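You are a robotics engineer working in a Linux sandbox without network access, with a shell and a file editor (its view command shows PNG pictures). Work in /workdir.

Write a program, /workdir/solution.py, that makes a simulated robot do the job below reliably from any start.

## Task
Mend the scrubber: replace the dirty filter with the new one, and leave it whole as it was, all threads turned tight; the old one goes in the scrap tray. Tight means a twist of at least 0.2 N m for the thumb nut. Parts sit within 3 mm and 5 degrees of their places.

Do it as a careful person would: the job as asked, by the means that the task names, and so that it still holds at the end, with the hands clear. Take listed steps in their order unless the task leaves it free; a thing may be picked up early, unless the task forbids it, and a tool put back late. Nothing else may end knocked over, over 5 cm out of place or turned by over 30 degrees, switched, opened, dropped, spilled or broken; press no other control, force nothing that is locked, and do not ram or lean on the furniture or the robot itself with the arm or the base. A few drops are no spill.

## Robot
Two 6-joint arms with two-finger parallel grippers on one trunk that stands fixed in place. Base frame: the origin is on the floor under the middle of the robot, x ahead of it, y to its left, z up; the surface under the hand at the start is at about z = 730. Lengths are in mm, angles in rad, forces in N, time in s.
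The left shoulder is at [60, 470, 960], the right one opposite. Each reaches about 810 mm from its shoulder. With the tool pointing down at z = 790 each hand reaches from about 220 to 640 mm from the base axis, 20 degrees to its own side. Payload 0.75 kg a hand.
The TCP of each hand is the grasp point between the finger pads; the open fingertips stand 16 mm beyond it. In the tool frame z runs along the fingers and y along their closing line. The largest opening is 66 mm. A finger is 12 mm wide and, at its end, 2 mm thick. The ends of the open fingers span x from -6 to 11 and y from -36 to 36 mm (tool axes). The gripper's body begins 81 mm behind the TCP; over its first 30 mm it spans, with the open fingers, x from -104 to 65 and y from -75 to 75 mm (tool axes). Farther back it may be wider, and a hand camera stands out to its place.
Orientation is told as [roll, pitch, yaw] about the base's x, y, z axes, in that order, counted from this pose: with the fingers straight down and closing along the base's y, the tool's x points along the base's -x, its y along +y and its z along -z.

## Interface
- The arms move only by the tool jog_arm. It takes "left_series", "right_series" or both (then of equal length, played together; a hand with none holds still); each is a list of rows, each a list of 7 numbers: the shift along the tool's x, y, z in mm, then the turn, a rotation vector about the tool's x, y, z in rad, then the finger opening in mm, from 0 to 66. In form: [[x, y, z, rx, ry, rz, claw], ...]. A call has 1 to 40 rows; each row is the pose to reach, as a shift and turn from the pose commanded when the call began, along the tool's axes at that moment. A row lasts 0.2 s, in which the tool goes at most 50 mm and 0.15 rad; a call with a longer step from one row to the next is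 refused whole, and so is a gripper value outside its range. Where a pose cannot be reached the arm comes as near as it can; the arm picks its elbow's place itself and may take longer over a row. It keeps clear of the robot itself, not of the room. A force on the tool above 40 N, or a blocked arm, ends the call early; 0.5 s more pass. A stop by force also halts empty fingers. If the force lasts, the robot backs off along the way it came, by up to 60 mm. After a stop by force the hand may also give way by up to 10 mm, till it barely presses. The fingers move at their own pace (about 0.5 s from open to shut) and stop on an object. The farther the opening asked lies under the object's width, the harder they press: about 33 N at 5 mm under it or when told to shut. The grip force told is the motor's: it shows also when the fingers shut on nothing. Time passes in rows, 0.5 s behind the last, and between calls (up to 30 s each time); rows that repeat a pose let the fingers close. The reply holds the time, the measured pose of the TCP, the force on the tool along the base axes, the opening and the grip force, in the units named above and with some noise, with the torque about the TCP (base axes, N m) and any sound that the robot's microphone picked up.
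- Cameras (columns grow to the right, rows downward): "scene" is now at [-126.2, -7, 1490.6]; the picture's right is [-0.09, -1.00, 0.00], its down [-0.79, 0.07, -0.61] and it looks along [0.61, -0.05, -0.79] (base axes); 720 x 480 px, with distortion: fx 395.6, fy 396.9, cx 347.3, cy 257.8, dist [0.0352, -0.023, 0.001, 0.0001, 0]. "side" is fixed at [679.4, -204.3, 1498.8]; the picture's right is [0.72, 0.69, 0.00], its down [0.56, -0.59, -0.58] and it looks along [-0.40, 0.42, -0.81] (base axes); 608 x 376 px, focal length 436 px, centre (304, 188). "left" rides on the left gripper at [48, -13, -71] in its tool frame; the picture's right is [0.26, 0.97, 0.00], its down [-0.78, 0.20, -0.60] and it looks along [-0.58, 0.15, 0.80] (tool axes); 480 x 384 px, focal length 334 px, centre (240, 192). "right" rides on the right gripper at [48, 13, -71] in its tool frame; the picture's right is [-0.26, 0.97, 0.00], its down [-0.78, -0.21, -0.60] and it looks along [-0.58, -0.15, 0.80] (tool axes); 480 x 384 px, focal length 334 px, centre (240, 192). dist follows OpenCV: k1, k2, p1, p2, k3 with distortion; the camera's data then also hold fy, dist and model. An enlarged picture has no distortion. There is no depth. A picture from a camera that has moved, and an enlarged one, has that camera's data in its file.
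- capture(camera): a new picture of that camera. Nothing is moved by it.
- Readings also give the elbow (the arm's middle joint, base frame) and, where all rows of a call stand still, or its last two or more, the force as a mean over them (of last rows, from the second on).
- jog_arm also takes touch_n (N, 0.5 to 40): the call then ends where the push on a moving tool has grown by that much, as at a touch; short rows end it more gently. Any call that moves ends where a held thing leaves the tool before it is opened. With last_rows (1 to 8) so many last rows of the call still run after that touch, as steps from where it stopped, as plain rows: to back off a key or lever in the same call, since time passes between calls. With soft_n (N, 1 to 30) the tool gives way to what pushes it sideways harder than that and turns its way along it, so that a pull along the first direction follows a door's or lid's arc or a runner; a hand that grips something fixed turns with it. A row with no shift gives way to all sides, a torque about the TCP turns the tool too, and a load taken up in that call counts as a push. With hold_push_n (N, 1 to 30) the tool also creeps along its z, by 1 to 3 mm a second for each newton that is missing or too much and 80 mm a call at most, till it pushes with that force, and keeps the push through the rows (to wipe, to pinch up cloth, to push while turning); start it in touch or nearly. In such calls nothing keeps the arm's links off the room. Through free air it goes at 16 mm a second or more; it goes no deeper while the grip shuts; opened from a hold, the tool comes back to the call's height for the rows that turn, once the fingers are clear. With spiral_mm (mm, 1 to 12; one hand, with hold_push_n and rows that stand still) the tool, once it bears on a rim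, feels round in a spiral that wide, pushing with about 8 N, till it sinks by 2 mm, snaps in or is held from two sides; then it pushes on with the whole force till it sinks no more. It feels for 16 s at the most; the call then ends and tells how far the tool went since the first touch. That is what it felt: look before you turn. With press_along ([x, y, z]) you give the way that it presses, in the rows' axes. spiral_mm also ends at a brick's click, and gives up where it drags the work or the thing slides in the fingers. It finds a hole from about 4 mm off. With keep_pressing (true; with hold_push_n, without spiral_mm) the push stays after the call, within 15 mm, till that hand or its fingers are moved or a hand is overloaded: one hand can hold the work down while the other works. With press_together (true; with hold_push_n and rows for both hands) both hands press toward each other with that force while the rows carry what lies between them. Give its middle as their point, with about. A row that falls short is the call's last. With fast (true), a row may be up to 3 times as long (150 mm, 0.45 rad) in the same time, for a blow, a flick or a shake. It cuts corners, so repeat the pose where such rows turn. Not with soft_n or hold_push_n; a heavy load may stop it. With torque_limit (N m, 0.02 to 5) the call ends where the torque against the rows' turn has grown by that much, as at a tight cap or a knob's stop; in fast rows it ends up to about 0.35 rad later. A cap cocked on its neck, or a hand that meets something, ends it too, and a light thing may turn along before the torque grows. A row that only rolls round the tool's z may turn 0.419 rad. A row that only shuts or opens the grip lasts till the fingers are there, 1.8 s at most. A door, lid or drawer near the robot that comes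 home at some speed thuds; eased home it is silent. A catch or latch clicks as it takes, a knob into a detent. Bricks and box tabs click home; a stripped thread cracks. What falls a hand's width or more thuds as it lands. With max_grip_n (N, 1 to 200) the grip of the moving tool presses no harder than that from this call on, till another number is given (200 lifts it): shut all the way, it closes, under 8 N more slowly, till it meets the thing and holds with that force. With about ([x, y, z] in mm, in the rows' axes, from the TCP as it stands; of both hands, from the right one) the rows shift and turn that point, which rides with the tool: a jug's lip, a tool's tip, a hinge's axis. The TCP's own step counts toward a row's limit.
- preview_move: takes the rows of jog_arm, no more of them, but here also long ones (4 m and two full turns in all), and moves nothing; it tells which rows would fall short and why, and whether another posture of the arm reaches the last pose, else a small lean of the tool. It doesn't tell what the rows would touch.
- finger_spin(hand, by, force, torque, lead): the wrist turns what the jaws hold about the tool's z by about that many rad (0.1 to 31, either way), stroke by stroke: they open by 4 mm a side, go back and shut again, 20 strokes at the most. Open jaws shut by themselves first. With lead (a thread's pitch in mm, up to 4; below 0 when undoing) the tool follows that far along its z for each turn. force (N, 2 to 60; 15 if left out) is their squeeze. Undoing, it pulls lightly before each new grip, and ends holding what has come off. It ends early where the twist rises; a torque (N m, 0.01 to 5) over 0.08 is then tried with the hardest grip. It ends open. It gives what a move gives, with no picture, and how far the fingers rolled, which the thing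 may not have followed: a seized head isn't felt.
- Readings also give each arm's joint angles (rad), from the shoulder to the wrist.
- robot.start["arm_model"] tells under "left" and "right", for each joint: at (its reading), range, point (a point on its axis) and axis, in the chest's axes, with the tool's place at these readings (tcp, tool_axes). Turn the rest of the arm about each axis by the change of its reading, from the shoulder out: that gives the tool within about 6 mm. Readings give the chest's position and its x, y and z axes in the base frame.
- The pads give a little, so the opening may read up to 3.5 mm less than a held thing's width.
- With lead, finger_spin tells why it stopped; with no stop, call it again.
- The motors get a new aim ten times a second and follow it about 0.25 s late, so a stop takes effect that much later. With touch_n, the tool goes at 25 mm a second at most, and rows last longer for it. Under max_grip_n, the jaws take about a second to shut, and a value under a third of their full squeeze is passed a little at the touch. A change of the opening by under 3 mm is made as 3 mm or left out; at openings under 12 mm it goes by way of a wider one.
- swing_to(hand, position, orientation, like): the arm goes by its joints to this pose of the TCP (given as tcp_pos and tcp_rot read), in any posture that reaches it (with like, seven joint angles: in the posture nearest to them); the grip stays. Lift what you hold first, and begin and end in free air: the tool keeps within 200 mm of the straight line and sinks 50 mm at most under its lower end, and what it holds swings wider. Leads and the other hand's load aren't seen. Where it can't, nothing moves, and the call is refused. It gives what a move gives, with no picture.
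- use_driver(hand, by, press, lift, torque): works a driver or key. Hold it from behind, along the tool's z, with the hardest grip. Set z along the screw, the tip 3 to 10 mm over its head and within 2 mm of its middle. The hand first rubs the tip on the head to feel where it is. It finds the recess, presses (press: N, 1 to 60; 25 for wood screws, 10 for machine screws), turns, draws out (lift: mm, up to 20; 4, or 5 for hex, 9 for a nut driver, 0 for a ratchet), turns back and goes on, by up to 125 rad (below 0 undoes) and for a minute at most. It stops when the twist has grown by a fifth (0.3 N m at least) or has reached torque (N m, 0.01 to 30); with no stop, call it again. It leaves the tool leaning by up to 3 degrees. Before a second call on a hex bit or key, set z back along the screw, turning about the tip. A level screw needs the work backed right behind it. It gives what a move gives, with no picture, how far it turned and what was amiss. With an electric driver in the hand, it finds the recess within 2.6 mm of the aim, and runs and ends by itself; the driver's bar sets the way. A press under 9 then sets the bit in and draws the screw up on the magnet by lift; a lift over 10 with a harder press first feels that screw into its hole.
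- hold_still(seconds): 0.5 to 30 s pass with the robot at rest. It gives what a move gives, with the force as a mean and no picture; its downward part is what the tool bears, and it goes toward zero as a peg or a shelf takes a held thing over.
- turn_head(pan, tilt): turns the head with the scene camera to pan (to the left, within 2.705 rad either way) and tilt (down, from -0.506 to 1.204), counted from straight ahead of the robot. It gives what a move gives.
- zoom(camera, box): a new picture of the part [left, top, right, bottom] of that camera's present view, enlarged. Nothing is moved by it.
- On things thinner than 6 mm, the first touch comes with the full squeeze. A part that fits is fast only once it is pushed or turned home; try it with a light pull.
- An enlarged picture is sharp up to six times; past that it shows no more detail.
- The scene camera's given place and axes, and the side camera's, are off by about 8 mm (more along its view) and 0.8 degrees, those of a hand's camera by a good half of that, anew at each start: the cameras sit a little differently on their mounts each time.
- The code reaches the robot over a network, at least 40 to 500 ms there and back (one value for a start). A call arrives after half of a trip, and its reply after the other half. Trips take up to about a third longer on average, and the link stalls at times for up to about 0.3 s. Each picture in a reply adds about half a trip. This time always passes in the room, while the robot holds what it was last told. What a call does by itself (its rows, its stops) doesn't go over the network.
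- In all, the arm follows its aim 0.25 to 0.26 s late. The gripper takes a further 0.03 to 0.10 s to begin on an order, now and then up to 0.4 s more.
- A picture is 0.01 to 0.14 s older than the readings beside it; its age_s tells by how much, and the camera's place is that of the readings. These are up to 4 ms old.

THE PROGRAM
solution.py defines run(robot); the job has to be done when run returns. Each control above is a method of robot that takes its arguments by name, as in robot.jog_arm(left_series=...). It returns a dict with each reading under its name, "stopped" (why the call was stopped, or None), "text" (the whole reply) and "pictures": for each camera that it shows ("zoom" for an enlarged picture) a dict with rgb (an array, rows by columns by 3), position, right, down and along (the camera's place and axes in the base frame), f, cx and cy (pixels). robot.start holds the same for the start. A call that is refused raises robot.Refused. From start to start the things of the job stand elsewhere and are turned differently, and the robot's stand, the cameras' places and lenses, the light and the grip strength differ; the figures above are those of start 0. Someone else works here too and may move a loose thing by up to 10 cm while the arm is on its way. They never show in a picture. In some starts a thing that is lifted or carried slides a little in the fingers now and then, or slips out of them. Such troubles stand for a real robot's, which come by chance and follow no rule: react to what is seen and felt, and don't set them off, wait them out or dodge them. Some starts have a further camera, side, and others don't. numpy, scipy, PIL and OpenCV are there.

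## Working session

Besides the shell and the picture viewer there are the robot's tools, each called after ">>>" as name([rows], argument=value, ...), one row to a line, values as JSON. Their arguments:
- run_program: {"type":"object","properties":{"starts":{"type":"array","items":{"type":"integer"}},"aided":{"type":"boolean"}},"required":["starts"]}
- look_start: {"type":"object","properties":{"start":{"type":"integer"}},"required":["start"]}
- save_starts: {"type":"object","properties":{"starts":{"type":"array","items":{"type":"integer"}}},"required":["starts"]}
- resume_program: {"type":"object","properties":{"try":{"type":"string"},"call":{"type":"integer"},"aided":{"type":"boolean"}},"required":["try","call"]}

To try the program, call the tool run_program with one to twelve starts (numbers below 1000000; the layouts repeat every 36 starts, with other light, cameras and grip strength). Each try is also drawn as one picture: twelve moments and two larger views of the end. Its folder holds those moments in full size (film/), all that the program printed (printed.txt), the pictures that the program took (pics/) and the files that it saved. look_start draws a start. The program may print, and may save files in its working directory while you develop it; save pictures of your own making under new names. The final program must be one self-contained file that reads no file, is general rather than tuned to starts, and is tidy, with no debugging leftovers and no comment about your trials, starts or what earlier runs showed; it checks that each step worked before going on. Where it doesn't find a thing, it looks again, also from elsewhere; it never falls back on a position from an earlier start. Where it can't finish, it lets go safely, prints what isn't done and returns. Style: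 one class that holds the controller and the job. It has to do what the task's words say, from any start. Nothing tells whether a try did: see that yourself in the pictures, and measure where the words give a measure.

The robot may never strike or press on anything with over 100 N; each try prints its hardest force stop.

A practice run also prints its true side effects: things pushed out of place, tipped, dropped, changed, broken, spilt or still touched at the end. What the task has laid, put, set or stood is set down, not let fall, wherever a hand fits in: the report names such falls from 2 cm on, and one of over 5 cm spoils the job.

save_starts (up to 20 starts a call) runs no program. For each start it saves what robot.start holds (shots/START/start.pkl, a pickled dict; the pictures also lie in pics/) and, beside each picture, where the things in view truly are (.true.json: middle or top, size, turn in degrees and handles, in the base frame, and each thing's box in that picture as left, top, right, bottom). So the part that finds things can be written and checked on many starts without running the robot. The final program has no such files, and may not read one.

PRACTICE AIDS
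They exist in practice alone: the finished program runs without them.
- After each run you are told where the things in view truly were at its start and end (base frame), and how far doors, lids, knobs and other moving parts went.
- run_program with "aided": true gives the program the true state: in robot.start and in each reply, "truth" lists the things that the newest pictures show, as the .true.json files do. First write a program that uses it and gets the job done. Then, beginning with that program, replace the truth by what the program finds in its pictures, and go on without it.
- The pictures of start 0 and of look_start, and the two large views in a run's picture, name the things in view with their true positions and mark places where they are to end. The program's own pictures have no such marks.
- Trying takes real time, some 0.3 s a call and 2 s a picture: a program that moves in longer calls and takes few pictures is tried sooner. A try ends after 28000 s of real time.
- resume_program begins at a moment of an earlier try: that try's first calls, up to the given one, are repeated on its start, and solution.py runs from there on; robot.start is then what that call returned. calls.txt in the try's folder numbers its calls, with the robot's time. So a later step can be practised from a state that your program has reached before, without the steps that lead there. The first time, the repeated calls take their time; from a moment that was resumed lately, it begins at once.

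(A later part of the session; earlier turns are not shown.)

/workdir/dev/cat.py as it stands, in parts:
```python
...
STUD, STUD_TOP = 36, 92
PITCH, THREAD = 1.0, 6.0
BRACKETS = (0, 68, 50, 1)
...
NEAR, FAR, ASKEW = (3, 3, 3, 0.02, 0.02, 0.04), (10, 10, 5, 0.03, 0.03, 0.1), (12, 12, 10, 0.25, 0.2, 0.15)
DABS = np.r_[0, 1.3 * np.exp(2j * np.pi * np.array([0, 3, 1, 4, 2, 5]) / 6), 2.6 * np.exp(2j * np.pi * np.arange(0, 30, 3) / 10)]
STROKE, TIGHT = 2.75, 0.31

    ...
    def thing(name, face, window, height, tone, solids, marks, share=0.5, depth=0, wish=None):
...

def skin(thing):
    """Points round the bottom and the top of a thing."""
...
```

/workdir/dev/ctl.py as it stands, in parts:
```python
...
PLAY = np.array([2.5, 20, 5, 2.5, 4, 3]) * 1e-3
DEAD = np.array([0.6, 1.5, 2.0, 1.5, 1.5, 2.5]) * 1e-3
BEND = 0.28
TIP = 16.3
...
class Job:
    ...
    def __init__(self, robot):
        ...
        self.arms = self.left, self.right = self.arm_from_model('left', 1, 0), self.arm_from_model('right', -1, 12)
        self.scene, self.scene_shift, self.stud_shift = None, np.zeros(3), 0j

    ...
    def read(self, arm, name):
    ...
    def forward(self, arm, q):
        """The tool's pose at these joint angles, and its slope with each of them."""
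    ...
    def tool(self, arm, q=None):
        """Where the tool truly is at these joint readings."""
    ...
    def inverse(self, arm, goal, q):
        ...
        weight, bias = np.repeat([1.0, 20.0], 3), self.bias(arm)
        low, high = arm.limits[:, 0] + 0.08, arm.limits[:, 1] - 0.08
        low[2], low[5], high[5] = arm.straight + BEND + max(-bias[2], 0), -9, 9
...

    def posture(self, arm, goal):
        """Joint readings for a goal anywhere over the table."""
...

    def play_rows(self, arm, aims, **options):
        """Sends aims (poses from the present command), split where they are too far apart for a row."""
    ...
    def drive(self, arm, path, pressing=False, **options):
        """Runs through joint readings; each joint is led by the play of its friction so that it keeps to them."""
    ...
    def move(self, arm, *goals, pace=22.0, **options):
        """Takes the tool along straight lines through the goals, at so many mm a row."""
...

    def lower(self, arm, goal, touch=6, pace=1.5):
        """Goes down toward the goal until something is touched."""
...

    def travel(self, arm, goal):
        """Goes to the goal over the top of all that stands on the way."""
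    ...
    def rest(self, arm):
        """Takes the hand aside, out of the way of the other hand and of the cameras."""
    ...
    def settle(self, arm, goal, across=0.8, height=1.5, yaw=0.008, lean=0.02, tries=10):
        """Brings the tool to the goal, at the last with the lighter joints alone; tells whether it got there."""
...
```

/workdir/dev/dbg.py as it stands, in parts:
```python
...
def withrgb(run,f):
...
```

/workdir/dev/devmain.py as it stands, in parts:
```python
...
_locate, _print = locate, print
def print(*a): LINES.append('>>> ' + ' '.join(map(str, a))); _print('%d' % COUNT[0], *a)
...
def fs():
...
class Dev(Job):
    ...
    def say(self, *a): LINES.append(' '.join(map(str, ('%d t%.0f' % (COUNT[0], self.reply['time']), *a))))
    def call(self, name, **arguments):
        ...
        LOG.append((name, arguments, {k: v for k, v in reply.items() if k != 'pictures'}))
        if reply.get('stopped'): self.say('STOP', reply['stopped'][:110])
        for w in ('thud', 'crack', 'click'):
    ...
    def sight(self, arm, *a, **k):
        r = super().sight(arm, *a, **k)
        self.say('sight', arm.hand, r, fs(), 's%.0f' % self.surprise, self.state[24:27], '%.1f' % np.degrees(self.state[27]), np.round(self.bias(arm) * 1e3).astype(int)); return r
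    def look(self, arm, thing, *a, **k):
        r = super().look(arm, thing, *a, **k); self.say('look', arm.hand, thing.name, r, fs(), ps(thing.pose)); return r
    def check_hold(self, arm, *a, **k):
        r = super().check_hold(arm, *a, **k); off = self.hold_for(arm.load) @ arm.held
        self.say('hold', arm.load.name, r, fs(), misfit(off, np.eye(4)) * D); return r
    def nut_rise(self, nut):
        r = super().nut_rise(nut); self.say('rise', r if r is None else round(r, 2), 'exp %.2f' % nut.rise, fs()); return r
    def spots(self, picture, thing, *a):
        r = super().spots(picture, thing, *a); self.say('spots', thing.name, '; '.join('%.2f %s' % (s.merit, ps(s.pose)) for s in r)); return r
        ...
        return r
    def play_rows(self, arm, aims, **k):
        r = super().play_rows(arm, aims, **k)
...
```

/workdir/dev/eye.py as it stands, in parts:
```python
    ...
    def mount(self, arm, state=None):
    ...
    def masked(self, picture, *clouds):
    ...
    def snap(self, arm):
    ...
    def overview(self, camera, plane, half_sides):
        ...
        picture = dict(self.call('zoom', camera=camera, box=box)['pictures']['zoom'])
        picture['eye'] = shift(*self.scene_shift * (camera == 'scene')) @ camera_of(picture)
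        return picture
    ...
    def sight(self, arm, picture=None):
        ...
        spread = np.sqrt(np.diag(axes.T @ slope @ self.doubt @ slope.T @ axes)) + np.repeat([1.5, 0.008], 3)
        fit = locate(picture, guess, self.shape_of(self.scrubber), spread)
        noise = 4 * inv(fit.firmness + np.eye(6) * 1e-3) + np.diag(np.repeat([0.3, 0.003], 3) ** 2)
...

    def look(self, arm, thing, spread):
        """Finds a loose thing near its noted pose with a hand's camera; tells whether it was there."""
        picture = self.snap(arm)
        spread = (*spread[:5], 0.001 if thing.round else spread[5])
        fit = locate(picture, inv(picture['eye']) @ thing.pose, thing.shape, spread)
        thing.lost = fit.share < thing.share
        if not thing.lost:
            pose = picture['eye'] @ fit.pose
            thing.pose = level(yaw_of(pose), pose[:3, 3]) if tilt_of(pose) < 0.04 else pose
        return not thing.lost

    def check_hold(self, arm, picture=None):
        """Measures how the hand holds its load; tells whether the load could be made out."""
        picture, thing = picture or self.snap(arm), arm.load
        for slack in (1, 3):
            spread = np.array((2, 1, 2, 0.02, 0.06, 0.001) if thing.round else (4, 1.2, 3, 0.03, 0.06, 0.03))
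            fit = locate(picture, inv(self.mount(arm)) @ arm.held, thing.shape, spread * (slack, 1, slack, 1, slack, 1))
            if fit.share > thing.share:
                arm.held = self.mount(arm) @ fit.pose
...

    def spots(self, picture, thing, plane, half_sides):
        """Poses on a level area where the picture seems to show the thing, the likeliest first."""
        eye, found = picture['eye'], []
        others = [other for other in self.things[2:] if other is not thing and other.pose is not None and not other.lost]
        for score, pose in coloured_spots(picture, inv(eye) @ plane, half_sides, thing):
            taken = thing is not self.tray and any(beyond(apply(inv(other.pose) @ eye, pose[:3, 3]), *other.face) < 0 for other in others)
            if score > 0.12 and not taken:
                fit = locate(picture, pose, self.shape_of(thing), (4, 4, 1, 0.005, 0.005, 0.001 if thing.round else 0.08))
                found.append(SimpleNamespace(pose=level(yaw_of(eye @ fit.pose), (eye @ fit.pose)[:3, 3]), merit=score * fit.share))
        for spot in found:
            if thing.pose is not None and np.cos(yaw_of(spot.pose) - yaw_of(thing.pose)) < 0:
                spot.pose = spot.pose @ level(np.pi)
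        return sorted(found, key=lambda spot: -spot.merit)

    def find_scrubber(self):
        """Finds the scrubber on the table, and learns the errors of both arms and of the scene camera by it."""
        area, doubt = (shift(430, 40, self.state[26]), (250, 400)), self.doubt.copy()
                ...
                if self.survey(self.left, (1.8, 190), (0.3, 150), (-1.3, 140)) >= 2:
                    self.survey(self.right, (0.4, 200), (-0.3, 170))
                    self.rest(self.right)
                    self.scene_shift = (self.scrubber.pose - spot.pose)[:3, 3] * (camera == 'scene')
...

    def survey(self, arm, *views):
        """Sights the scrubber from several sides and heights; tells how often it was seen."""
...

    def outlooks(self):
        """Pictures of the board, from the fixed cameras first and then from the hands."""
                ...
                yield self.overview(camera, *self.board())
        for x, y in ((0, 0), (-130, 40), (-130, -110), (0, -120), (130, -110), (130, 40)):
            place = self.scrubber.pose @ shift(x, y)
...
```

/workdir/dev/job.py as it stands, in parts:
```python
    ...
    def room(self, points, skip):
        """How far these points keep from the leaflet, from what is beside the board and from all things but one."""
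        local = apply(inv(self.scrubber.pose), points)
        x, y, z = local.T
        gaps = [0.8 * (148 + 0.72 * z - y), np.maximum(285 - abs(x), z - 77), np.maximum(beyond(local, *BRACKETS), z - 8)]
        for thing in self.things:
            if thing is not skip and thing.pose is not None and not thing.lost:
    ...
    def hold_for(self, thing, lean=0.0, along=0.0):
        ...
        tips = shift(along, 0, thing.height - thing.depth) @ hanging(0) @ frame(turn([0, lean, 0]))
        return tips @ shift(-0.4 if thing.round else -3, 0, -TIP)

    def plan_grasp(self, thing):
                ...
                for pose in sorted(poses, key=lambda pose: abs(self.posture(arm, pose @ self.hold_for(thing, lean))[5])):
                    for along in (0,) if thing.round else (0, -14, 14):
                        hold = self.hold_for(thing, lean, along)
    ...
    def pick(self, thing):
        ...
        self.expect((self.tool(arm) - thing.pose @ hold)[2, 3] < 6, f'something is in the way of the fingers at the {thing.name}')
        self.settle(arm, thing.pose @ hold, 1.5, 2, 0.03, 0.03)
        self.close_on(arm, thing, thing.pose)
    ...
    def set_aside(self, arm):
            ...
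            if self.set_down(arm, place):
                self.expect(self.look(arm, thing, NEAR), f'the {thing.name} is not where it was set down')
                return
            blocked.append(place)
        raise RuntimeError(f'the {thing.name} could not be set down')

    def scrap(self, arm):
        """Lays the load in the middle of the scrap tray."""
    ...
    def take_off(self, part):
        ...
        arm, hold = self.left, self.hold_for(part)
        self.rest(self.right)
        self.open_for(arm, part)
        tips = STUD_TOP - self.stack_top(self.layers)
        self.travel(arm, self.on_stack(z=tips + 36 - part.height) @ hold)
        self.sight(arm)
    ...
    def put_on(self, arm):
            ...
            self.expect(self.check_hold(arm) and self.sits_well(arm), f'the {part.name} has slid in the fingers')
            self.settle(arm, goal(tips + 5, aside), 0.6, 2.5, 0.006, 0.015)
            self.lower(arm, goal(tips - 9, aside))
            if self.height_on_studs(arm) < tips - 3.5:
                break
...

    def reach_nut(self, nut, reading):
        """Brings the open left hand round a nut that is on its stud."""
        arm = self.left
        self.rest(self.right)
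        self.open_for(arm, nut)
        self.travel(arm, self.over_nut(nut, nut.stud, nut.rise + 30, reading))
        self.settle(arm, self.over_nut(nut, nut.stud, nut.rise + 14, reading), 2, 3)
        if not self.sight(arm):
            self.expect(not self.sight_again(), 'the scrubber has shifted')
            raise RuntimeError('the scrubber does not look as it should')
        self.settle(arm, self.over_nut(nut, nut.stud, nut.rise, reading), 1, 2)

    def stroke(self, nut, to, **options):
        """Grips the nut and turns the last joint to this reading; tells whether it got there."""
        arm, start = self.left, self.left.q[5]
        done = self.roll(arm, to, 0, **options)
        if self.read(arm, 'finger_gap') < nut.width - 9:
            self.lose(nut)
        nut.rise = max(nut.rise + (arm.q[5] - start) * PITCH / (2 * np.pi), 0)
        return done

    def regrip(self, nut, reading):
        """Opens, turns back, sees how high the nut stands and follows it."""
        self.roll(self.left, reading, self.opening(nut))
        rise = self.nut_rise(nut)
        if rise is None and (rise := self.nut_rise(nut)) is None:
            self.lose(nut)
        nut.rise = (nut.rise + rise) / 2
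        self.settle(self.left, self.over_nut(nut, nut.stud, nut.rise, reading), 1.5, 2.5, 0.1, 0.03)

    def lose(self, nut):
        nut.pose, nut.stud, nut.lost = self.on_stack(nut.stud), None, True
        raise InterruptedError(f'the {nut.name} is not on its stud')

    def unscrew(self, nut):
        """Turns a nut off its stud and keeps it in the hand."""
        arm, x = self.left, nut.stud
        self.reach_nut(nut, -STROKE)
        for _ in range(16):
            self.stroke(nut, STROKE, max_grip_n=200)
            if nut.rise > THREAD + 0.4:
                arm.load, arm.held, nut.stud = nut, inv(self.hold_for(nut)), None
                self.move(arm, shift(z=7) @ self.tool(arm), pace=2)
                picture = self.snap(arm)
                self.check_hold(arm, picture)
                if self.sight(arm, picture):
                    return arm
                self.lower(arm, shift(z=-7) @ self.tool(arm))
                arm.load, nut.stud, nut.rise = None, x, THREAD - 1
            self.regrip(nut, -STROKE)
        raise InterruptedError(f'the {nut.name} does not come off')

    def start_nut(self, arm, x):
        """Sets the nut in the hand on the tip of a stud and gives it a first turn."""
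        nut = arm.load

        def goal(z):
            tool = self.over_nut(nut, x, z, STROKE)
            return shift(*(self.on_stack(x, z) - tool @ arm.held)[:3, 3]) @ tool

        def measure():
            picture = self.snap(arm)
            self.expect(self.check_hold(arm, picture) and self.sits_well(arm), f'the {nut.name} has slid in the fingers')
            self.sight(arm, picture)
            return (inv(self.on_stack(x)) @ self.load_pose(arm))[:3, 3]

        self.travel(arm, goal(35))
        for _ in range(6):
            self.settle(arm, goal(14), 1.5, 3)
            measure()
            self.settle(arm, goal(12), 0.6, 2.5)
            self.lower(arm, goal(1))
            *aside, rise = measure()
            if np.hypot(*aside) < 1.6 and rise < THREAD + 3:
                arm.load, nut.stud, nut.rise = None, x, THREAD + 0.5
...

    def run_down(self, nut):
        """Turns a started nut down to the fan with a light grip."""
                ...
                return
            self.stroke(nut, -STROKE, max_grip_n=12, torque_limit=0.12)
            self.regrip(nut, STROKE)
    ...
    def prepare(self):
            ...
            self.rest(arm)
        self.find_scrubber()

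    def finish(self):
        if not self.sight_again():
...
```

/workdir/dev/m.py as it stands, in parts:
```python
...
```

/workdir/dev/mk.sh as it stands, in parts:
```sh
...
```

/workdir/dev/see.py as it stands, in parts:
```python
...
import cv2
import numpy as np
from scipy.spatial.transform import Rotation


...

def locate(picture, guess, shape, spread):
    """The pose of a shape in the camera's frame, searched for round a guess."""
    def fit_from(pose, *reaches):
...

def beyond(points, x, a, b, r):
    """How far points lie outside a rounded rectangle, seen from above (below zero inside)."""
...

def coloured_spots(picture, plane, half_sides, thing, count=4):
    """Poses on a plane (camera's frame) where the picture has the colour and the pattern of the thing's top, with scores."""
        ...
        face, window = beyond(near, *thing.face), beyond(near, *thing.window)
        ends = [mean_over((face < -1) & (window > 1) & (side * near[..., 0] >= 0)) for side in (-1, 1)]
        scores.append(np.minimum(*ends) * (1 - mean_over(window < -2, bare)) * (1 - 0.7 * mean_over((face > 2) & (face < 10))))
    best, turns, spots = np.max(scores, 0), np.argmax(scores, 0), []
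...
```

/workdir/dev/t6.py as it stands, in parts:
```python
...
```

View /tmp/a.png

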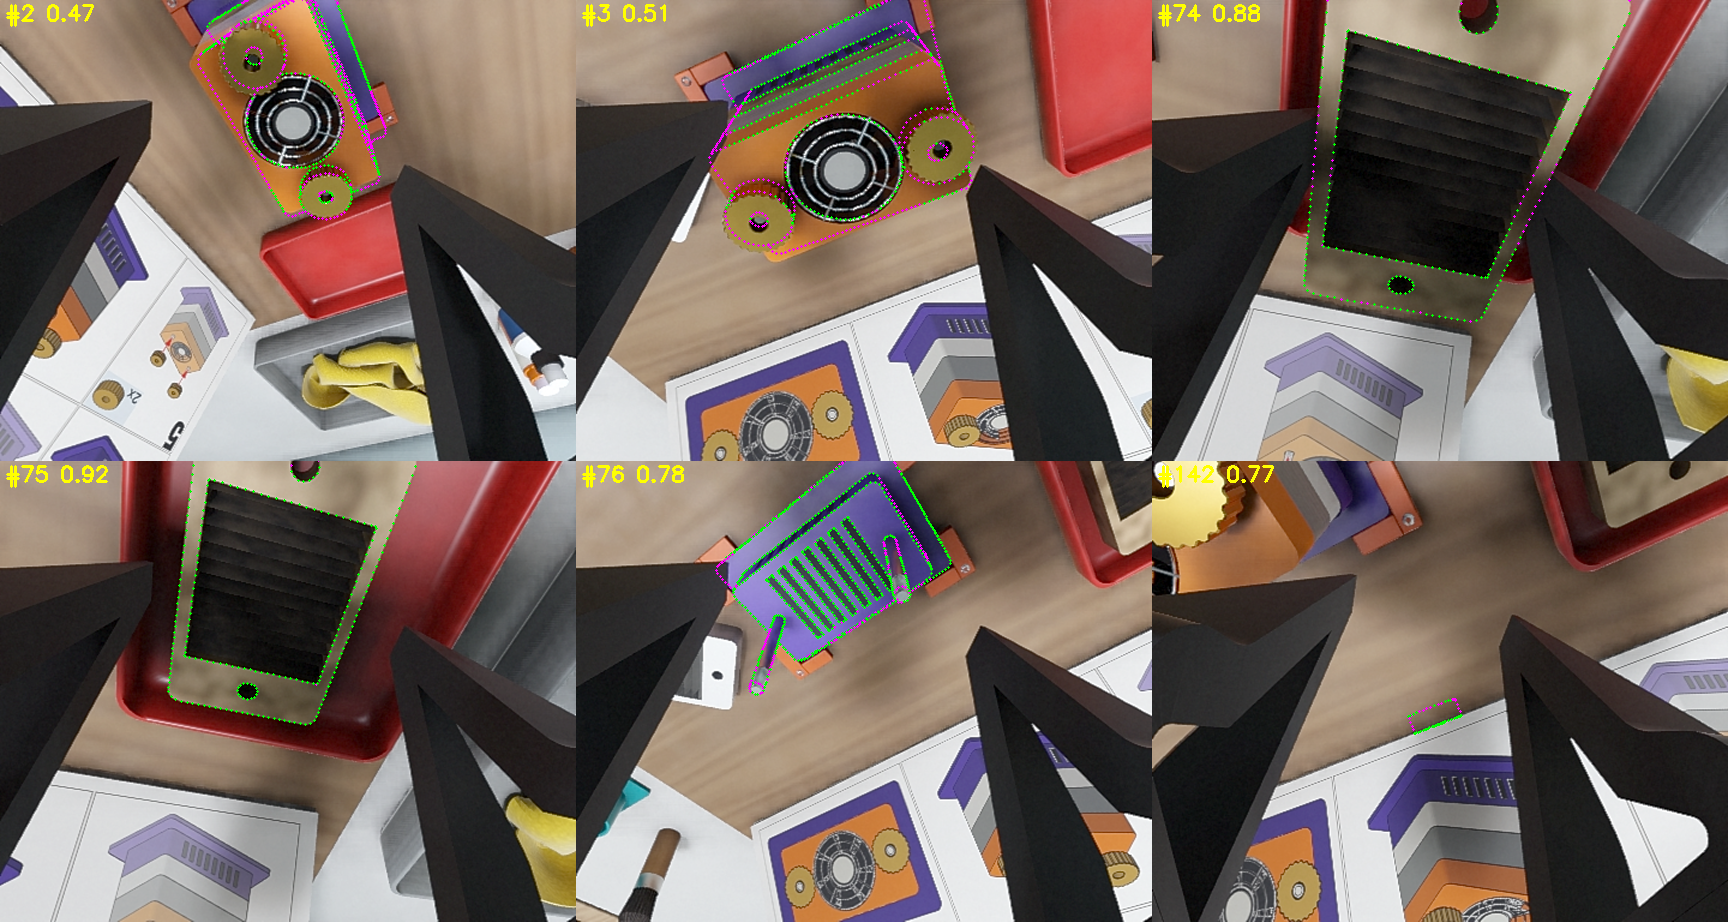

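```bash
cd /workdir/dev && mkdir -p v2 && cp see.py cat.py ctl.py eye.py job.py devmain.py v2/ && python - <<'E'
def sub(f,a,b,n=1):
    s=open(f).read(); assert s.count(a)==n,(f,a,s.count(a)); open(f,'w').write(s.replace(a,b))
def between(f,a,b,new):
    s=open(f).read(); i=s.index(a); j=s.index(b,i); open(f,'w').write(s[:i]+new+s[j:])
sub('see.py','import numpy as np\n','import numpy as np\nfrom scipy.optimize import lsq_linear\n')
between('see.py','def locate(','def beyond(','''def locate(picture, guess, shape, spread, enough=0.0):
    """The pose of a shape in the camera's frame, searched for round a guess, and anew while too few edges agree."""
    def fit_from(pose, *reaches):
        return refine(picture, pose, outline(shape, inv(pose)[:3, 3]), guess, spread, *reaches)

    fits = [fit_from(guess)]
    for seed in range(5):
        fits += map(fit_from, anneal(picture, guess, outline(shape, inv(guess)[:3, 3]), spread, seed=seed))
        best = max(fits, key=lambda fit: fit.share)
        if best.share > enough:
            break
    return fit_from(best.pose, (3, 2, 1.5))


''')
sub('ctl.py','BEND = 0.28','BEND = 0.14')
between('ctl.py',"        low, high = arm.limits[:, 0] + 0.08","    def posture(",'''        low, high = arm.limits[:, 0] + 0.045, arm.limits[:, 1] - 0.045
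        low[2], low[5], high[5] = arm.straight + BEND, -9, 9
        q = np.clip(q, low, high)
        for _ in range(40):
            pose, slope = self.forward(arm, q + bias)
            step = lsq_linear(np.r_[slope * weight[:, None], 0.3 * np.eye(6)], np.r_[misfit(goal, pose) * weight, np.zeros(6)],
                              (np.maximum(low - q, -0.3), np.minimum(high - q, 0.3)), 'bvls').x
            q = q + step
            if abs(step).max() < 2e-5:
                break
        return q

''')
between('ctl.py','    def lower(self','    def travel(','''    def bear(self, arm, share=0.6):
        """Leads the shoulder downward within its play, so that the hand neither lifts nor falsely feels a touch."""
        aim = arm.aim.copy()
        aim[1] = arm.q[1] + share * PLAY[1]
        if aim[1] > arm.aim[1] + 0.005:
            self.play_rows(arm, [inv(self.forward(arm, arm.aim)[0]) @ self.forward(arm, aim)[0]])
            arm.aim = aim

    def lower(self, arm, goal, touch=6, pace=1.5):
        """Goes down toward the goal until something is touched."""
        self.bear(arm)
        self.move(arm, goal, pace=pace, pressing=True, touch_n=touch)

    def dab(self, arm, goal, depth, yaw):
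        """Goes down through the goal until something is touched, by the shoulder alone, which keeps best to its way."""
        q = self.posture(arm, goal)
        down = np.eye(6)[1] / -self.forward(arm, q)[1][2, 1]
        self.settle(arm, self.tool(arm, q - 5.5 * down), 2, 2.2, 0.03, 0.015)
        self.bear(arm)
        above = (q - arm.q)[1] / down[1]
        self.settle(arm, self.tool(arm, q - above * down), 0.45, 3, yaw, 0.018)
        self.drive(arm, [arm.q + down * way for way in np.arange(1.5, above + depth + 1, 1.5)], pressing=True, touch_n=6)

''')
sub('ctl.py','self.scene, self.scene_shift, self.stud_shift = None, np.zeros(3), 0j',"self.scene, self.camera_shifts, self.stud_shift = None, {}, 0j")

sub('eye.py',"shift(*self.scene_shift * (camera == 'scene')) @ camera_of(picture)","shift(*self.camera_shifts.get(camera, ())) @ camera_of(picture)")
sub('eye.py',"self.shape_of(self.scrubber), spread)","self.shape_of(self.scrubber), spread, self.scrubber.share + 0.15)")
between('eye.py','    def look(self','    def check_hold(','''    def look(self, arm, thing, spread):
        """Finds a loose thing near its noted pose with a hand's camera; tells whether it was there."""
        picture = self.snap(arm)
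        if thing is self.tray and self.old.pose is not None:
            picture = self.masked(picture, apply(inv(picture['eye']) @ self.old.pose, skin(self.old)))
        guess, spread = inv(picture['eye']) @ thing.pose, (*spread[:5], 0.001 if thing.round else spread[5])
        fit = locate(picture, guess, thing.shape, spread, thing.share + 0.1)
        thing.lost = fit.share < thing.share or np.square(misfit(inv(guess) @ fit.pose, np.eye(4)) / spread)[:5].sum() > 22
        if not thing.lost:
            pose = picture['eye'] @ fit.pose
            thing.pose = level(yaw_of(pose), pose[:3, 3]) if tilt_of(pose) < 0.04 else pose
            if thing.round and abs(pose[2, 3] - self.state[26]) < 5 and not self.in_tray(pose, 0):
                thing.pose = at_height(thing, thing.pose, picture['eye'], (pose[2, 3] + 2 * self.state[26]) / 3)
        return not thing.lost

''')
sub('cat.py','''def skin(thing):''','''def at_height(thing, pose, eye, z):
    """The pose moved along the eye's line of sight to this height: a small thing's size tells its distance badly."""
    ray = apply(pose, (0, 0, thing.height)) - eye[:3, 3]
    return shift(*ray * (z - pose[2, 3]) / ray[2]) @ pose


def skin(thing):''')
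between('eye.py','    def spots(self','        for spot in found:','''    def spots(self, picture, thing, plane, half_sides):
        """Poses on a level area where the picture seems to show the thing, the likeliest first."""
        eye, found = picture['eye'], []
        for other in self.things:
            if other not in (thing, self.tray) and other.pose is not None and not other.lost and thing is not self.scrubber:
                for *rim, low, top in self.shape_of(other)['solids']:
                    cloud = apply(other.pose, np.vstack([ring(*rim, z, 8.0)[:, :3] for z in (low, top)]))
                    if cloud[:, 2].max() > plane[2, 3] + 6:
                        picture = self.masked(picture, apply(inv(eye), cloud))
        for score, pose in coloured_spots(picture, inv(eye) @ plane, half_sides, thing):
            if score > 0.12:
                fit = locate(picture, pose, self.shape_of(thing), (4, 4, 1, 0.005, 0.005, 0.001 if thing.round else 0.08))
                found.append(SimpleNamespace(pose=level(yaw_of(eye @ fit.pose), (eye @ fit.pose)[:3, 3]), merit=score * fit.share))
''')
sub('eye.py','''                    self.rest(self.right)
                    self.scene_shift = (self.scrubber.pose - spot.pose)[:3, 3] * (camera == 'scene')
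                    return
''','''                    return
''')
sub('eye.py','and learns the errors of both arms and of the scene camera by it','and learns the errors of both arms by it')
sub('eye.py','''    def survey(self''','''    def tune_cameras(self):
        """Learns by the scrubber how far off the fixed cameras are."""
        for camera, picture in self.overviews():
            for spot in self.spots(picture, self.scrubber, self.scrubber.pose, (45, 45))[:1]:
                self.camera_shifts[camera] = (self.scrubber.pose - spot.pose)[:3, 3] * (spot.merit > 0.1)

    def survey(self''')
between('eye.py','    def outlooks(self','        for x, y in ((0, 0)','''    def overviews(self):
        """The fixed cameras and their pictures of the board, with the hands out of the way."""
        for arm in self.arms:
            self.rest(arm)
        for camera in ('scene', 'side'):
            if camera in self.robot.start['pictures']:
                yield camera, self.overview(camera, *self.board())

    def outlooks(self):
        """Pictures of the board, from the fixed cameras first and then from the hands."""
        yield from [picture for _, picture in self.overviews()]
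''')
sub('job.py','''        self.find_scrubber()
''','''        self.find_scrubber()
        self.tune_cameras()
''')
E
python - <<'E'
import re
s=open('/workdir/dev/see.py').read()
print(s[s.index('def coloured_spots'):][:200])
E
```

```text
def coloured_spots(picture, plane, half_sides, thing, count=4):
    """Poses on a plane (camera's frame) where the picture has the colour and the pattern of the thing's top, with scores."""
    points
```

```bash
cd /workdir/dev && cat > ed.py <<'E'
def sub(f,a,b,n=1):
    s=open(f).read(); assert s.count(a)==n,(f,a,s.count(a)); open(f,'w').write(s.replace(a,b))
def between(f,a,b,new):
    s=open(f).read(); i=s.index(a); j=s.index(b,i) if b else len(s); open(f,'w').write(s[:i]+new+s[j:])
E
python - <<'E'
from ed import *
sub('eye.py','''            for spot in self.spots(picture, self.scrubber, self.scrubber.pose, (45, 45))[:1]:
                self.camera_shifts[camera] = (self.scrubber.pose - spot.pose)[:3, 3] * (spot.merit > 0.1)
''','''            for spot in self.spots(picture, self.scrubber, *self.board())[:1]:
                if np.linalg.norm(off := (self.scrubber.pose - spot.pose)[:3, 3]) < 45:
                    self.camera_shifts[camera] = off
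''')
sub('see.py','''        ends = [mean_over((face < -1) & (window > 1) & (side * near[..., 0] >= 0)) for side in (-1, 1)]
''','''        ends = [(face < -1) & (window > 1) & (side * near[..., 0] >= 0) for side in (-1, 1)]
        ends = [mean_over(end) / np.maximum(mean_over(end, seen), 0.6) for end in ends]
''')
sub('job.py','''        gaps = [0.8 * (148 + 0.72 * z - y), np.maximum(285 - abs(x), z - 77), np.maximum(beyond(local, *BRACKETS), z - 8)]
''','''        gaps = [np.maximum(points[:, 0] - 165, points[:, 2] - 850), 0.8 * (148 + 0.72 * z - y),
                np.maximum(285 - abs(x), z - 77), np.maximum(beyond(local, *BRACKETS), z - 8)]
''')
sub('job.py','keep from the leaflet, from what is beside the board and from all things but one','keep from the robot, the leaflet, what is beside the board and all things but one')
sub('job.py','''        self.expect(self.look(arm, thing, NEAR), f'the {thing.name} is not where it was set down')
        self.view(self.left, self.scrubber.pose, 150)
        self.sight(self.left)
        self.glance(self.tray)
        self.expect(self.in_tray(thing.pose, 25) and tilt_of(thing.pose) < 0.1, f'the {thing.name} does not lie in the scrap tray')
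''','''        self.expect(self.look(arm, thing, NEAR), f'the {thing.name} is not where it was set down')
        if not self.look(arm, self.tray, FAR):
            self.search(self.tray)
        self.expect(self.in_tray(thing.pose, 25) and tilt_of(thing.pose) < 0.1, f'the {thing.name} does not lie in the scrap tray')
''')
between('job.py',"            self.settle(arm, goal(tips + 5, aside), 0.6","            if self.height_on_studs(arm) < tips - 3.5","            self.dab(arm, goal(tips, aside), 8, 0.006)\n")
between('job.py','    def reach_nut(','    def lose(','''    def reach_nut(self, nut, reading):
        """Brings the open left hand round a nut that is on its stud."""
        arm = self.left
        self.rest(self.right)
        self.open_for(arm, nut)
        self.travel(arm, self.over_nut(nut, nut.stud, nut.rise + 30, reading))
        self.settle(arm, self.over_nut(nut, nut.stud, nut.rise + 14, reading), 2, 3)
        if not self.sight(arm):
            self.expect(not self.sight_again(), 'the scrubber has shifted')
            raise RuntimeError('the scrubber does not look as it should')
        self.centre_on(nut, reading, 0.8)

    def centre_on(self, nut, reading, across):
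        self.settle(self.left, self.over_nut(nut, nut.stud, nut.rise, reading), across, 2.2, 0.1, 0.015)
        self.bear(self.left)

    def stroke(self, nut, to, **options):
        """Grips the nut and turns the last joint to this reading."""
        arm, start = self.left, self.left.q[5]
        self.roll(arm, to, 0, **options)
        if self.read(arm, 'finger_gap') < nut.width - 9:
            self.lose(nut)
        nut.rise = max(nut.rise + (arm.q[5] - start) * PITCH / (2 * np.pi), 0)

    def regrip(self, nut, reading):
        """Opens, turns back, sees how high the nut stands and follows it."""
        self.roll(self.left, reading, self.opening(nut))
        rise = self.nut_rise(nut)
        if rise is None:
            self.sight(self.left)
            if (rise := self.nut_rise(nut)) is None:
                self.lose(nut)
        nut.rise += 0.3 * (rise - nut.rise)
        self.centre_on(nut, reading, 1.3)
        return rise

''')
between('job.py','    def unscrew(','    def run_down(','''    def unscrew(self, nut):
        """Turns a nut off its stud and keeps it in the hand; once it is loose, a light grip does not rock the scrubber."""
        arm, x, seen = self.left, nut.stud, nut.rise
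        self.reach_nut(nut, -STROKE)
        for _ in range(18):
            if seen < 0.3 or seen < 1 and nut.rise > 1.5:
                self.stroke(nut, 0.9 - STROKE, max_grip_n=200)
                self.grip(arm, self.opening(nut))
            self.stroke(nut, STROKE, max_grip_n=LIGHT)
            if nut.rise > THREAD + 0.9:
                arm.load, arm.held, nut.stud = nut, inv(self.hold_for(nut)), None
                self.grip(arm, 0)
                self.move(arm, shift(z=7) @ self.tool(arm), pace=2)
                picture = self.snap(arm)
                self.check_hold(arm, picture)
                if self.sight(arm, picture):
                    return arm
                self.lower(arm, shift(z=-7) @ self.tool(arm))
                arm.load, nut.stud, nut.rise = None, x, THREAD - 1
            seen = self.regrip(nut, -STROKE)
        raise InterruptedError(f'the {nut.name} does not come off')

    def start_nut(self, arm, x):
        """Sets the nut in the hand on a stud; a first touch beside the hole tells how deep the nut sits in the fingers."""
        nut, tip = arm.load, STUD_TOP - self.stack_top(self.layers)

        def goal(z, aside=0j):
            tool = self.over_nut(nut, x, z, STROKE)
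            return shift(*(self.on_stack(x, z) - tool @ arm.held)[:3, 3]) @ tool @ shift(aside.real, aside.imag)

        def measure(depth_doubt):
            picture = self.snap(arm)
            self.expect(self.check_hold(arm, picture, depth_doubt) and self.sits_well(arm), f'the {nut.name} has slid in the fingers')
            self.sight(arm, picture)

        self.travel(arm, goal(35))
        self.settle(arm, goal(tip + 7), 2, 3)
        measure(2)
        self.dab(arm, goal(tip, 3.2j), 8, 0.1)
        measure(2)
        self.expect(abs(self.height_on_studs(arm) - tip) < 4.5, f'the {nut.name} did not meet its stud')
        eye = self.tool(arm) @ self.mount(arm)
        arm.held = inv(self.tool(arm)) @ at_height(nut, self.load_pose(arm), eye, self.on_stack(z=tip)[2, 3])
        for aside in np.r_[0, 0.7 * DABS[:7]]:
            self.move(arm, shift(z=5.5) @ self.tool(arm), pace=3)
            self.dab(arm, goal(tip, aside), 8, 0.1)
            measure(0.03)
            *off, rise = (inv(self.on_stack(x)) @ self.load_pose(arm))[:3, 3]
            if rise < tip - 1.3 and np.hypot(*off) < 2.5:
                arm.load, nut.stud, nut.rise = None, x, THREAD
                self.regrip(nut, STROKE)
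                return
        raise InterruptedError(f'the {nut.name} did not find its stud')

''')
sub('job.py',"self.stroke(nut, -STROKE, max_grip_n=12, torque_limit=0.12)","self.stroke(nut, -STROKE, max_grip_n=LIGHT, torque_limit=0.12)")
sub('cat.py','STROKE, TIGHT = 2.75, 0.31','STROKE, LIGHT, TIGHT = 2.75, 10, 0.31')
between('eye.py','    def check_hold(','            if fit.share > thing.share:','''    def check_hold(self, arm, picture=None, depth_doubt=3):
        """Measures how the hand holds its load; tells whether the load could be made out."""
        picture, thing = picture or self.snap(arm), arm.load
        for slack in (1, 3):
            spread = np.array((2, 1, depth_doubt, 0.02, 0.06, 0.001) if thing.round else (4, 1.2, depth_doubt, 0.03, 0.06, 0.03))
            fit = locate(picture, inv(self.mount(arm)) @ arm.held, thing.shape, spread * (slack, 1, slack, 1, slack, 1))
''')
sub('job.py',"return tips @ shift(-0.4 if thing.round else -3, 0, -TIP)","return tips @ shift(-0.4 if thing.round else -3, 0, -TIP)")
sub('devmain.py','''def locate(picture, guess, shape, spread):
    fit = _locate(picture, guess, shape, spread)''','''def locate(picture, guess, shape, spread, *a):
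    fit = _locate(picture, guess, shape, spread, *a)''')
sub('devmain.py',"    def play_rows(self","""    def dab(self, arm, goal, *a):
        super().dab(arm, goal, *a); self.say('dab', misfit(goal, self.tool(arm)) * D, self.read(arm, 'wrist_force'), 'h %.1f' % self.height_on_studs(arm))
    def play_rows(self""")
sub('devmain.py',"self.say('hold', arm.load.name, r, fs(), misfit(off, np.eye(4)) * D)","self.say('hold', arm.load.name, r, fs(), misfit(off, np.eye(4)) * D)")
sub('devmain.py',"np.round(self.bias(arm) * 1e3).astype(int)); return r","np.round(self.bias(arm) * 1e3).astype(int), (inv(self.on_stack()) @ self.load_pose(arm))[:3, 3] if arm.load else ''); return r")
sub('devmain.py',"""if reply.get('stopped'): self.say('STOP', reply['stopped'][:110])""","""if reply.get('stopped'): self.say('STOP', reply['stopped'].replace('stopped in ', '').replace('the force on the tool changed by as much as was asked', 'touch').split('; the commanded')[0][:150])""")
E
grep -n "def sits_well" -A4 job.py; ./mk.sh m.py; python t6.py | tail -16; time python t5.py 0 1 3 7 8 18 27 28 32
```

```text
190:    def sits_well(self, arm):
191-        """Whether the left hand holds its load straight and deep enough to fit it."""
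192-        off = self.hold_for(arm.load) @ arm.held
193-        return arm is self.left and tilt_of(off) < 0.1 and off[2, 3] > -4 and (not arm.load.round or np.hypot(*off[:2, 3]) < 3)
194-
3 0.28 [1.48 1.78 0.27 0.  ] [0.87 0.99 0.87 0.   1.28 0.87]
3 0.2 [0.65 0.95 0.   0.  ] [0.87 0.99 0.87 0.   1.28 0.87]
3 0.12 [0.1  0.39 0.   0.  ] [0.87 0.99 0.87 0.   1.28 0.87]
3 0.05 [0.05 0.25 0.   0.  ] [0.87 0.99 0.87 0.   1.28 0.87]
7 0.28 [1.49 1.79 0.29 0.  ] [0.87 0.99 0.87 0.   1.28 0.86]
7 0.2 [0.66 0.96 0.   0.  ] [0.87 0.99 0.87 0.   1.28 0.86]
7 0.12 [0.11 0.41 0.   0.  ] [0.87 0.99 0.87 0.   1.28 0.86]
7 0.05 [0.07 0.27 0.   0.  ] [0.87 0.99 0.87 0.   1.28 0.86]
27 0.28 [1.47 1.76 0.25 0.  ] [0.87 0.99 0.87 0.   1.28 0.87]
27 0.2 [0.64 0.93 0.   0.  ] [0.87 0.99 0.87 0.   1.28 0.87]
27 0.12 [0.08 0.38 0.   0.  ] [0.87 0.99 0.87 0.   1.28 0.87]
27 0.05 [0.04 0.24 0.   0.  ] [0.87 0.99 0.87 0.   1.28 0.87]
9 0.28 [1.43 1.73 0.22 0.  ] [0.87 0.99 0.87 0.   1.28 0.86]
9 0.2 [0.6  0.89 0.   0.  ] [0.87 0.99 0.87 0.   1.28 0.86]
9 0.12 [0.04 0.34 0.   0.  ] [0.87 0.99 0.87 0.   1.28 0.86]
9 0.05 [0.01 0.2  0.   0.  ] [0.87 0.99 0.87 0.   1.28 0.86]
 0 380,85 new( 121  -19  -50) ( -30 -135   90)( -30  -90   90)(-180 -112   90)( -98 -112   90)[l 0.00 0 r16 s0] far0 0s
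 1 430,135 new( 138   31 -129) ( -30 -135   90)( -30  -90   90)(-180 -113   90)( -98 -112   90)[l 0.15 0 r24 s0](  45 -135   90)[l 0.00 0 r22 s0] far0 0s
 3 430,35 new( 124   60  164) ( -30 -135   90)( -30  -90   90)(-180 -112   90)( -98 -112   90)[r 0.00 0 r30 s0](  45 -135   90)[l 0.00 0 r22 s0] far0 0s
 7 430,35 new(  45  100 -173) ( -30 -135   90)( -30  -90   90)(-180 -112   90)( -98 -112   90)[l 0.45 14 r8 s0](  45 -135  180)[l 0.00 0 r36 s0] far0 1s
 8 380,35 new( 147   91 -162) ( -30 -135   90)( -30  -90   90)(-180 -112   90)( -98 -112   90)[r 0.00 0 r21 s0](  45 -128  180)[l 0.00 0 r16 s0] far0 0s
18 380,35 new( 128   73   73) ( -30 -135   90)( -30  -90   90)(-180 -112   90)( -98 -112   90)[r 0.00 0 r29 s0](  45 -128  180)[l 0.00 0 r16 s0] far0 0s
27 430,35 new( 208  -69   80) ( -30 -135   90)( -30  -90   90)(-180 -112   90)( -98 -112   90)[r 0.00 0 r7 s0](  45 -135   90)[l 0.00 0 r22 s0] far0 0s
28 480,85 new( 129   26  171) ( -30 -135   90)( -30  -90   90)(-180 -112   90)( -98 -112   90)[r 0.15 0 r24 s0](  45 -135   -0)[l 0.00 0 r36 s0] far0 0s
32 430,35 new(  45  -93  -20) ( -30 -135   90)( -45  -82   90)(-180 -112   90)( -98 -142   90)[l 0.00 0 r6 s0] far0 0s
real	0m3.362s
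user	0m3.462s
sys	0m0.068s
```

```bash
cd /workdir/dev && python - <<'E'
from ed import *
sub('job.py',"for along in (0,) if thing.round else","for along in (0.8,) if thing.round else")
sub('job.py',"self.settle(arm, thing.pose @ hold, 1.5, 2, 0.03, 0.03)","self.settle(arm, thing.pose @ hold, 0.9 if thing.round else 1.5, 2, 0.03, 0.03)")
E
./mk.sh m.py; python - <<'E'
from dbg import *
import time
run='013_start36'; F=fits(run)
for i in (2,3,8,11):
    f=F[i]; p=withrgb(run,f)
    for en in (0,0.6):
        t=time.time(); fit=locate(p,f['guess'],f['shape'],f['spread'],en); print(i,en,round(fit.share,2),misfit(inv(f['guess'])@fit.pose,np.eye(4))*[1,1,1,57,57,57],np.round(f['spread'],2),round(time.time()-t,1))
E
```

```text
2 0 0.47 [-13.03 -22.86  -7.74  -2.91   5.8    4.56] [35.84 32.94 28.41  0.08  0.09  0.1 ] 0.4
2 0.6 0.48 [-14.66 -22.98  -7.01  -2.92   7.33   4.71] [35.84 32.94 28.41  0.08  0.09  0.1 ] 1.4
3 0 0.51 [ 0.07  0.69  5.51 -0.01 -2.45  2.12] [3.5  3.88 2.23 0.02 0.02 0.01] 0.3
3 0.6 0.51 [ 0.06  0.7   5.44 -0.01 -2.44  2.12] [3.5  3.88 2.23 0.02 0.02 0.01] 0.9
8 0 0.69 [ 17.02 -10.95  -1.54  -2.19  -2.84   4.6 ] [36.08 33.04 27.7   0.08  0.09  0.1 ] 0.4
8 0.6 0.69 [ 17.02 -10.95  -1.54  -2.19  -2.84   4.6 ] [36.08 33.04 27.7   0.08  0.09  0.1 ] 0.3
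11 0 0.67 [ 18.71 -13.    -0.69  -3.37  -0.11  -3.5 ] [32.63 32.11 36.35  0.08  0.09  0.09] 0.3
11 0.6 0.67 [ 18.71 -13.    -0.69  -3.37  -0.11  -3.5 ] [32.63 32.11 36.35  0.08  0.09  0.09] 0.3
```

```bash
cd /workdir/dev && python - <<'E'
from ed import *
between('see.py','def anneal(','        score = rate(','''def anneal(picture, pose, edges, spread, seed, count=1200):
    """Random search round a pose; spread holds the doubts along the thing's axes and about them, through its middle."""
    rng, spread = np.random.default_rng(seed), np.array(spread, float)
    scale = picture['f'] / np.linalg.norm(pose[:3, 3])
    edges, middle = edges[::max(1, len(edges) // 130)], edges[:, :3].mean(0)
    offsets = rng.normal(size=(3 * count, 6)) * spread
    jitter = max(spread[:3].max() * scale / 2.5, 2.5)
    share = 0.4
    while True:
        rotations = pose[:3, :3] @ turn(offsets[:, 3:])
        positions = apply(pose, offsets[:, :3] + middle) - rotations @ middle
''')
between('see.py',"    fits = [fit_from(guess)]","    return fit_from(best.pose",'''    best = fit_from(guess)
    for seed in range(6):
        pose, doubts = (best.pose, np.minimum(spread, 5)) if seed % 2 else (guess, spread)
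        starts = anneal(picture, pose, outline(shape, inv(pose)[:3, 3]), doubts, seed)
        best = max(best, *map(fit_from, starts), key=lambda fit: fit.share)
        if best.share > enough:
            break
''')
E
./mk.sh m.py; python - <<'E'
from dbg import *
import time
for run,ids in (('013_start36',(2,8,11)),('013_start39',(2,3,5)),('013_start43',(2,3,5))):
  F=fits(run)
  for i in ids:
    f=F[i]; p=withrgb(run,f)
    if f['spread'][0]<20: continue
    rng=np.random.default_rng(1); out=[]
    for k in range(8):
        g=f['guess']@nudged(np.eye(4),rng.normal(size=6)*[12,12,8,.03,.03,.03])
        out.append([round(locate(p,g,f['shape'],f['spread'],en).share,2) for en in (0,0.6)])
    print(run,i,np.array(out).T)
E
```

```text
013_start36 2 [[0.54 0.67 0.67 0.67 0.45 0.48 0.47 0.51]
 [0.67 0.67 0.67 0.67 0.46 0.46 0.45 0.67]]
013_start36 8 [[0.68 0.53 0.51 0.52 0.33 0.43 0.49 0.49]
 [0.68 0.68 0.69 0.68 0.37 0.68 0.69 0.69]]
013_start36 11 [[0.67 0.66 0.66 0.66 0.66 0.65 0.66 0.66]
 [0.67 0.66 0.66 0.66 0.66 0.65 0.66 0.66]]
013_start39 2 [[0.78 0.78 0.78 0.78 0.78 0.51 0.78 0.78]
 [0.78 0.78 0.78 0.78 0.78 0.78 0.78 0.78]]
013_start39 5 [[0.76 0.76 0.76 0.76 0.76 0.76 0.76 0.76]
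 [0.76 0.76 0.76 0.76 0.76 0.76 0.76 0.76]]
013_start43 3 [[0.62 0.75 0.75 0.75 0.4  0.47 0.41 0.53]
 [0.62 0.75 0.75 0.75 0.74 0.47 0.75 0.74]]
```

```bash
cd /workdir/dev && python - <<'E'
from dbg import *
import time
sc=catalogue()[0]
for run,ids in (('013_start36',(2,8,11)),('013_start39',(2,3,5)),('013_start43',(2,3,5)),('013_start63',(1,2,3,4,5,6))):
  F=fits(run)
  for i in ids:
    f=F[i]; p=withrgb(run,f)
    if f['spread'][0]<20: continue
    rng=np.random.default_rng(1); out=[]; t=time.time()
    for k in range(8):
        g=f['guess']@nudged(np.eye(4),rng.normal(size=6)*[12,12,8,.03,.03,.03])
        s,pose=coloured_spots(p,g,(130,130),sc,1)[0]
        g2=frame(g[:3,:3],pose[:3,3])
        sp=np.minimum(f['spread'],(8,8,14,1,1,1))
        out.append([s]+[round(locate(p,g2,f['shape'],sp,en).share,2) for en in (0,0.6)])
    print(run,i,np.array(out).T,time.time()-t)
E
```

```text
013_start36 2 [[0.21 0.2  0.2  0.21 0.21 0.19 0.2  0.2 ]
 [0.67 0.67 0.67 0.67 0.67 0.47 0.67 0.65]
 [0.67 0.67 0.67 0.67 0.67 0.47 0.67 0.67]] 6.331089019775391
013_start36 8 [[0.18 0.19 0.19 0.18 0.19 0.18 0.19 0.19]
 [0.69 0.69 0.69 0.69 0.69 0.49 0.68 0.69]
 [0.69 0.69 0.69 0.69 0.69 0.68 0.68 0.69]] 6.027555704116821
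013_start36 11 [[0.19 0.2  0.2  0.2  0.2  0.19 0.2  0.2 ]
 [0.66 0.66 0.65 0.66 0.66 0.65 0.65 0.67]
 [0.66 0.66 0.65 0.66 0.66 0.65 0.65 0.67]] 5.343574285507202
013_start39 2 [[0.14 0.14 0.13 0.13 0.14 0.13 0.15 0.14]
 [0.78 0.78 0.78 0.78 0.78 0.5  0.78 0.78]
 [0.78 0.78 0.78 0.78 0.78 0.78 0.78 0.78]] 5.529455900192261
013_start39 5 [[0.21 0.22 0.22 0.22 0.22 0.22 0.22 0.22]
 [0.76 0.76 0.76 0.76 0.76 0.76 0.76 0.76]
 [0.76 0.76 0.76 0.76 0.76 0.76 0.76 0.76]] 5.244521856307983
013_start43 3 [[0.23 0.24 0.23 0.23 0.23 0.23 0.23 0.24]
 [0.75 0.75 0.42 0.44 0.75 0.48 0.41 0.41]
 [0.75 0.75 0.75 0.75 0.75 0.74 0.75 0.75]] 6.486677646636963
013_start63 4 [[0.14 0.14 0.14 0.14 0.14 0.14 0.14 0.14]
 [0.67 0.67 0.67 0.67 0.67 0.67 0.67 0.67]
 [0.67 0.67 0.67 0.67 0.67 0.67 0.67 0.67]] 5.666487216949463
```

```bash
cd /workdir/dev && python - <<'E'
from ed import *
sub('eye.py','''        fit = locate(picture, guess, self.shape_of(self.scrubber), spread,''','''        if spread[:2].max() > 15 and self.fan in self.layers:
            guess[:3, 3] = coloured_spots(picture, guess, (130, 130), self.scrubber, 1)[0][1][:3, 3]
            spread = np.minimum(spread, (8, 8, 14, 1, 1, 1))
        fit = locate(picture, guess, self.shape_of(self.scrubber), spread,''')
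sub('eye.py','''                    self.survey(self.right, (0.4, 200), (-0.3, 170))
''','''                    if self.survey(self.right, (0.4, 200), (-0.3, 170)) < 2:
                        self.survey(self.right, (1.0, 170), (0, 220))
''')
E
./mk.sh m.py
```

```text
(no output)
```

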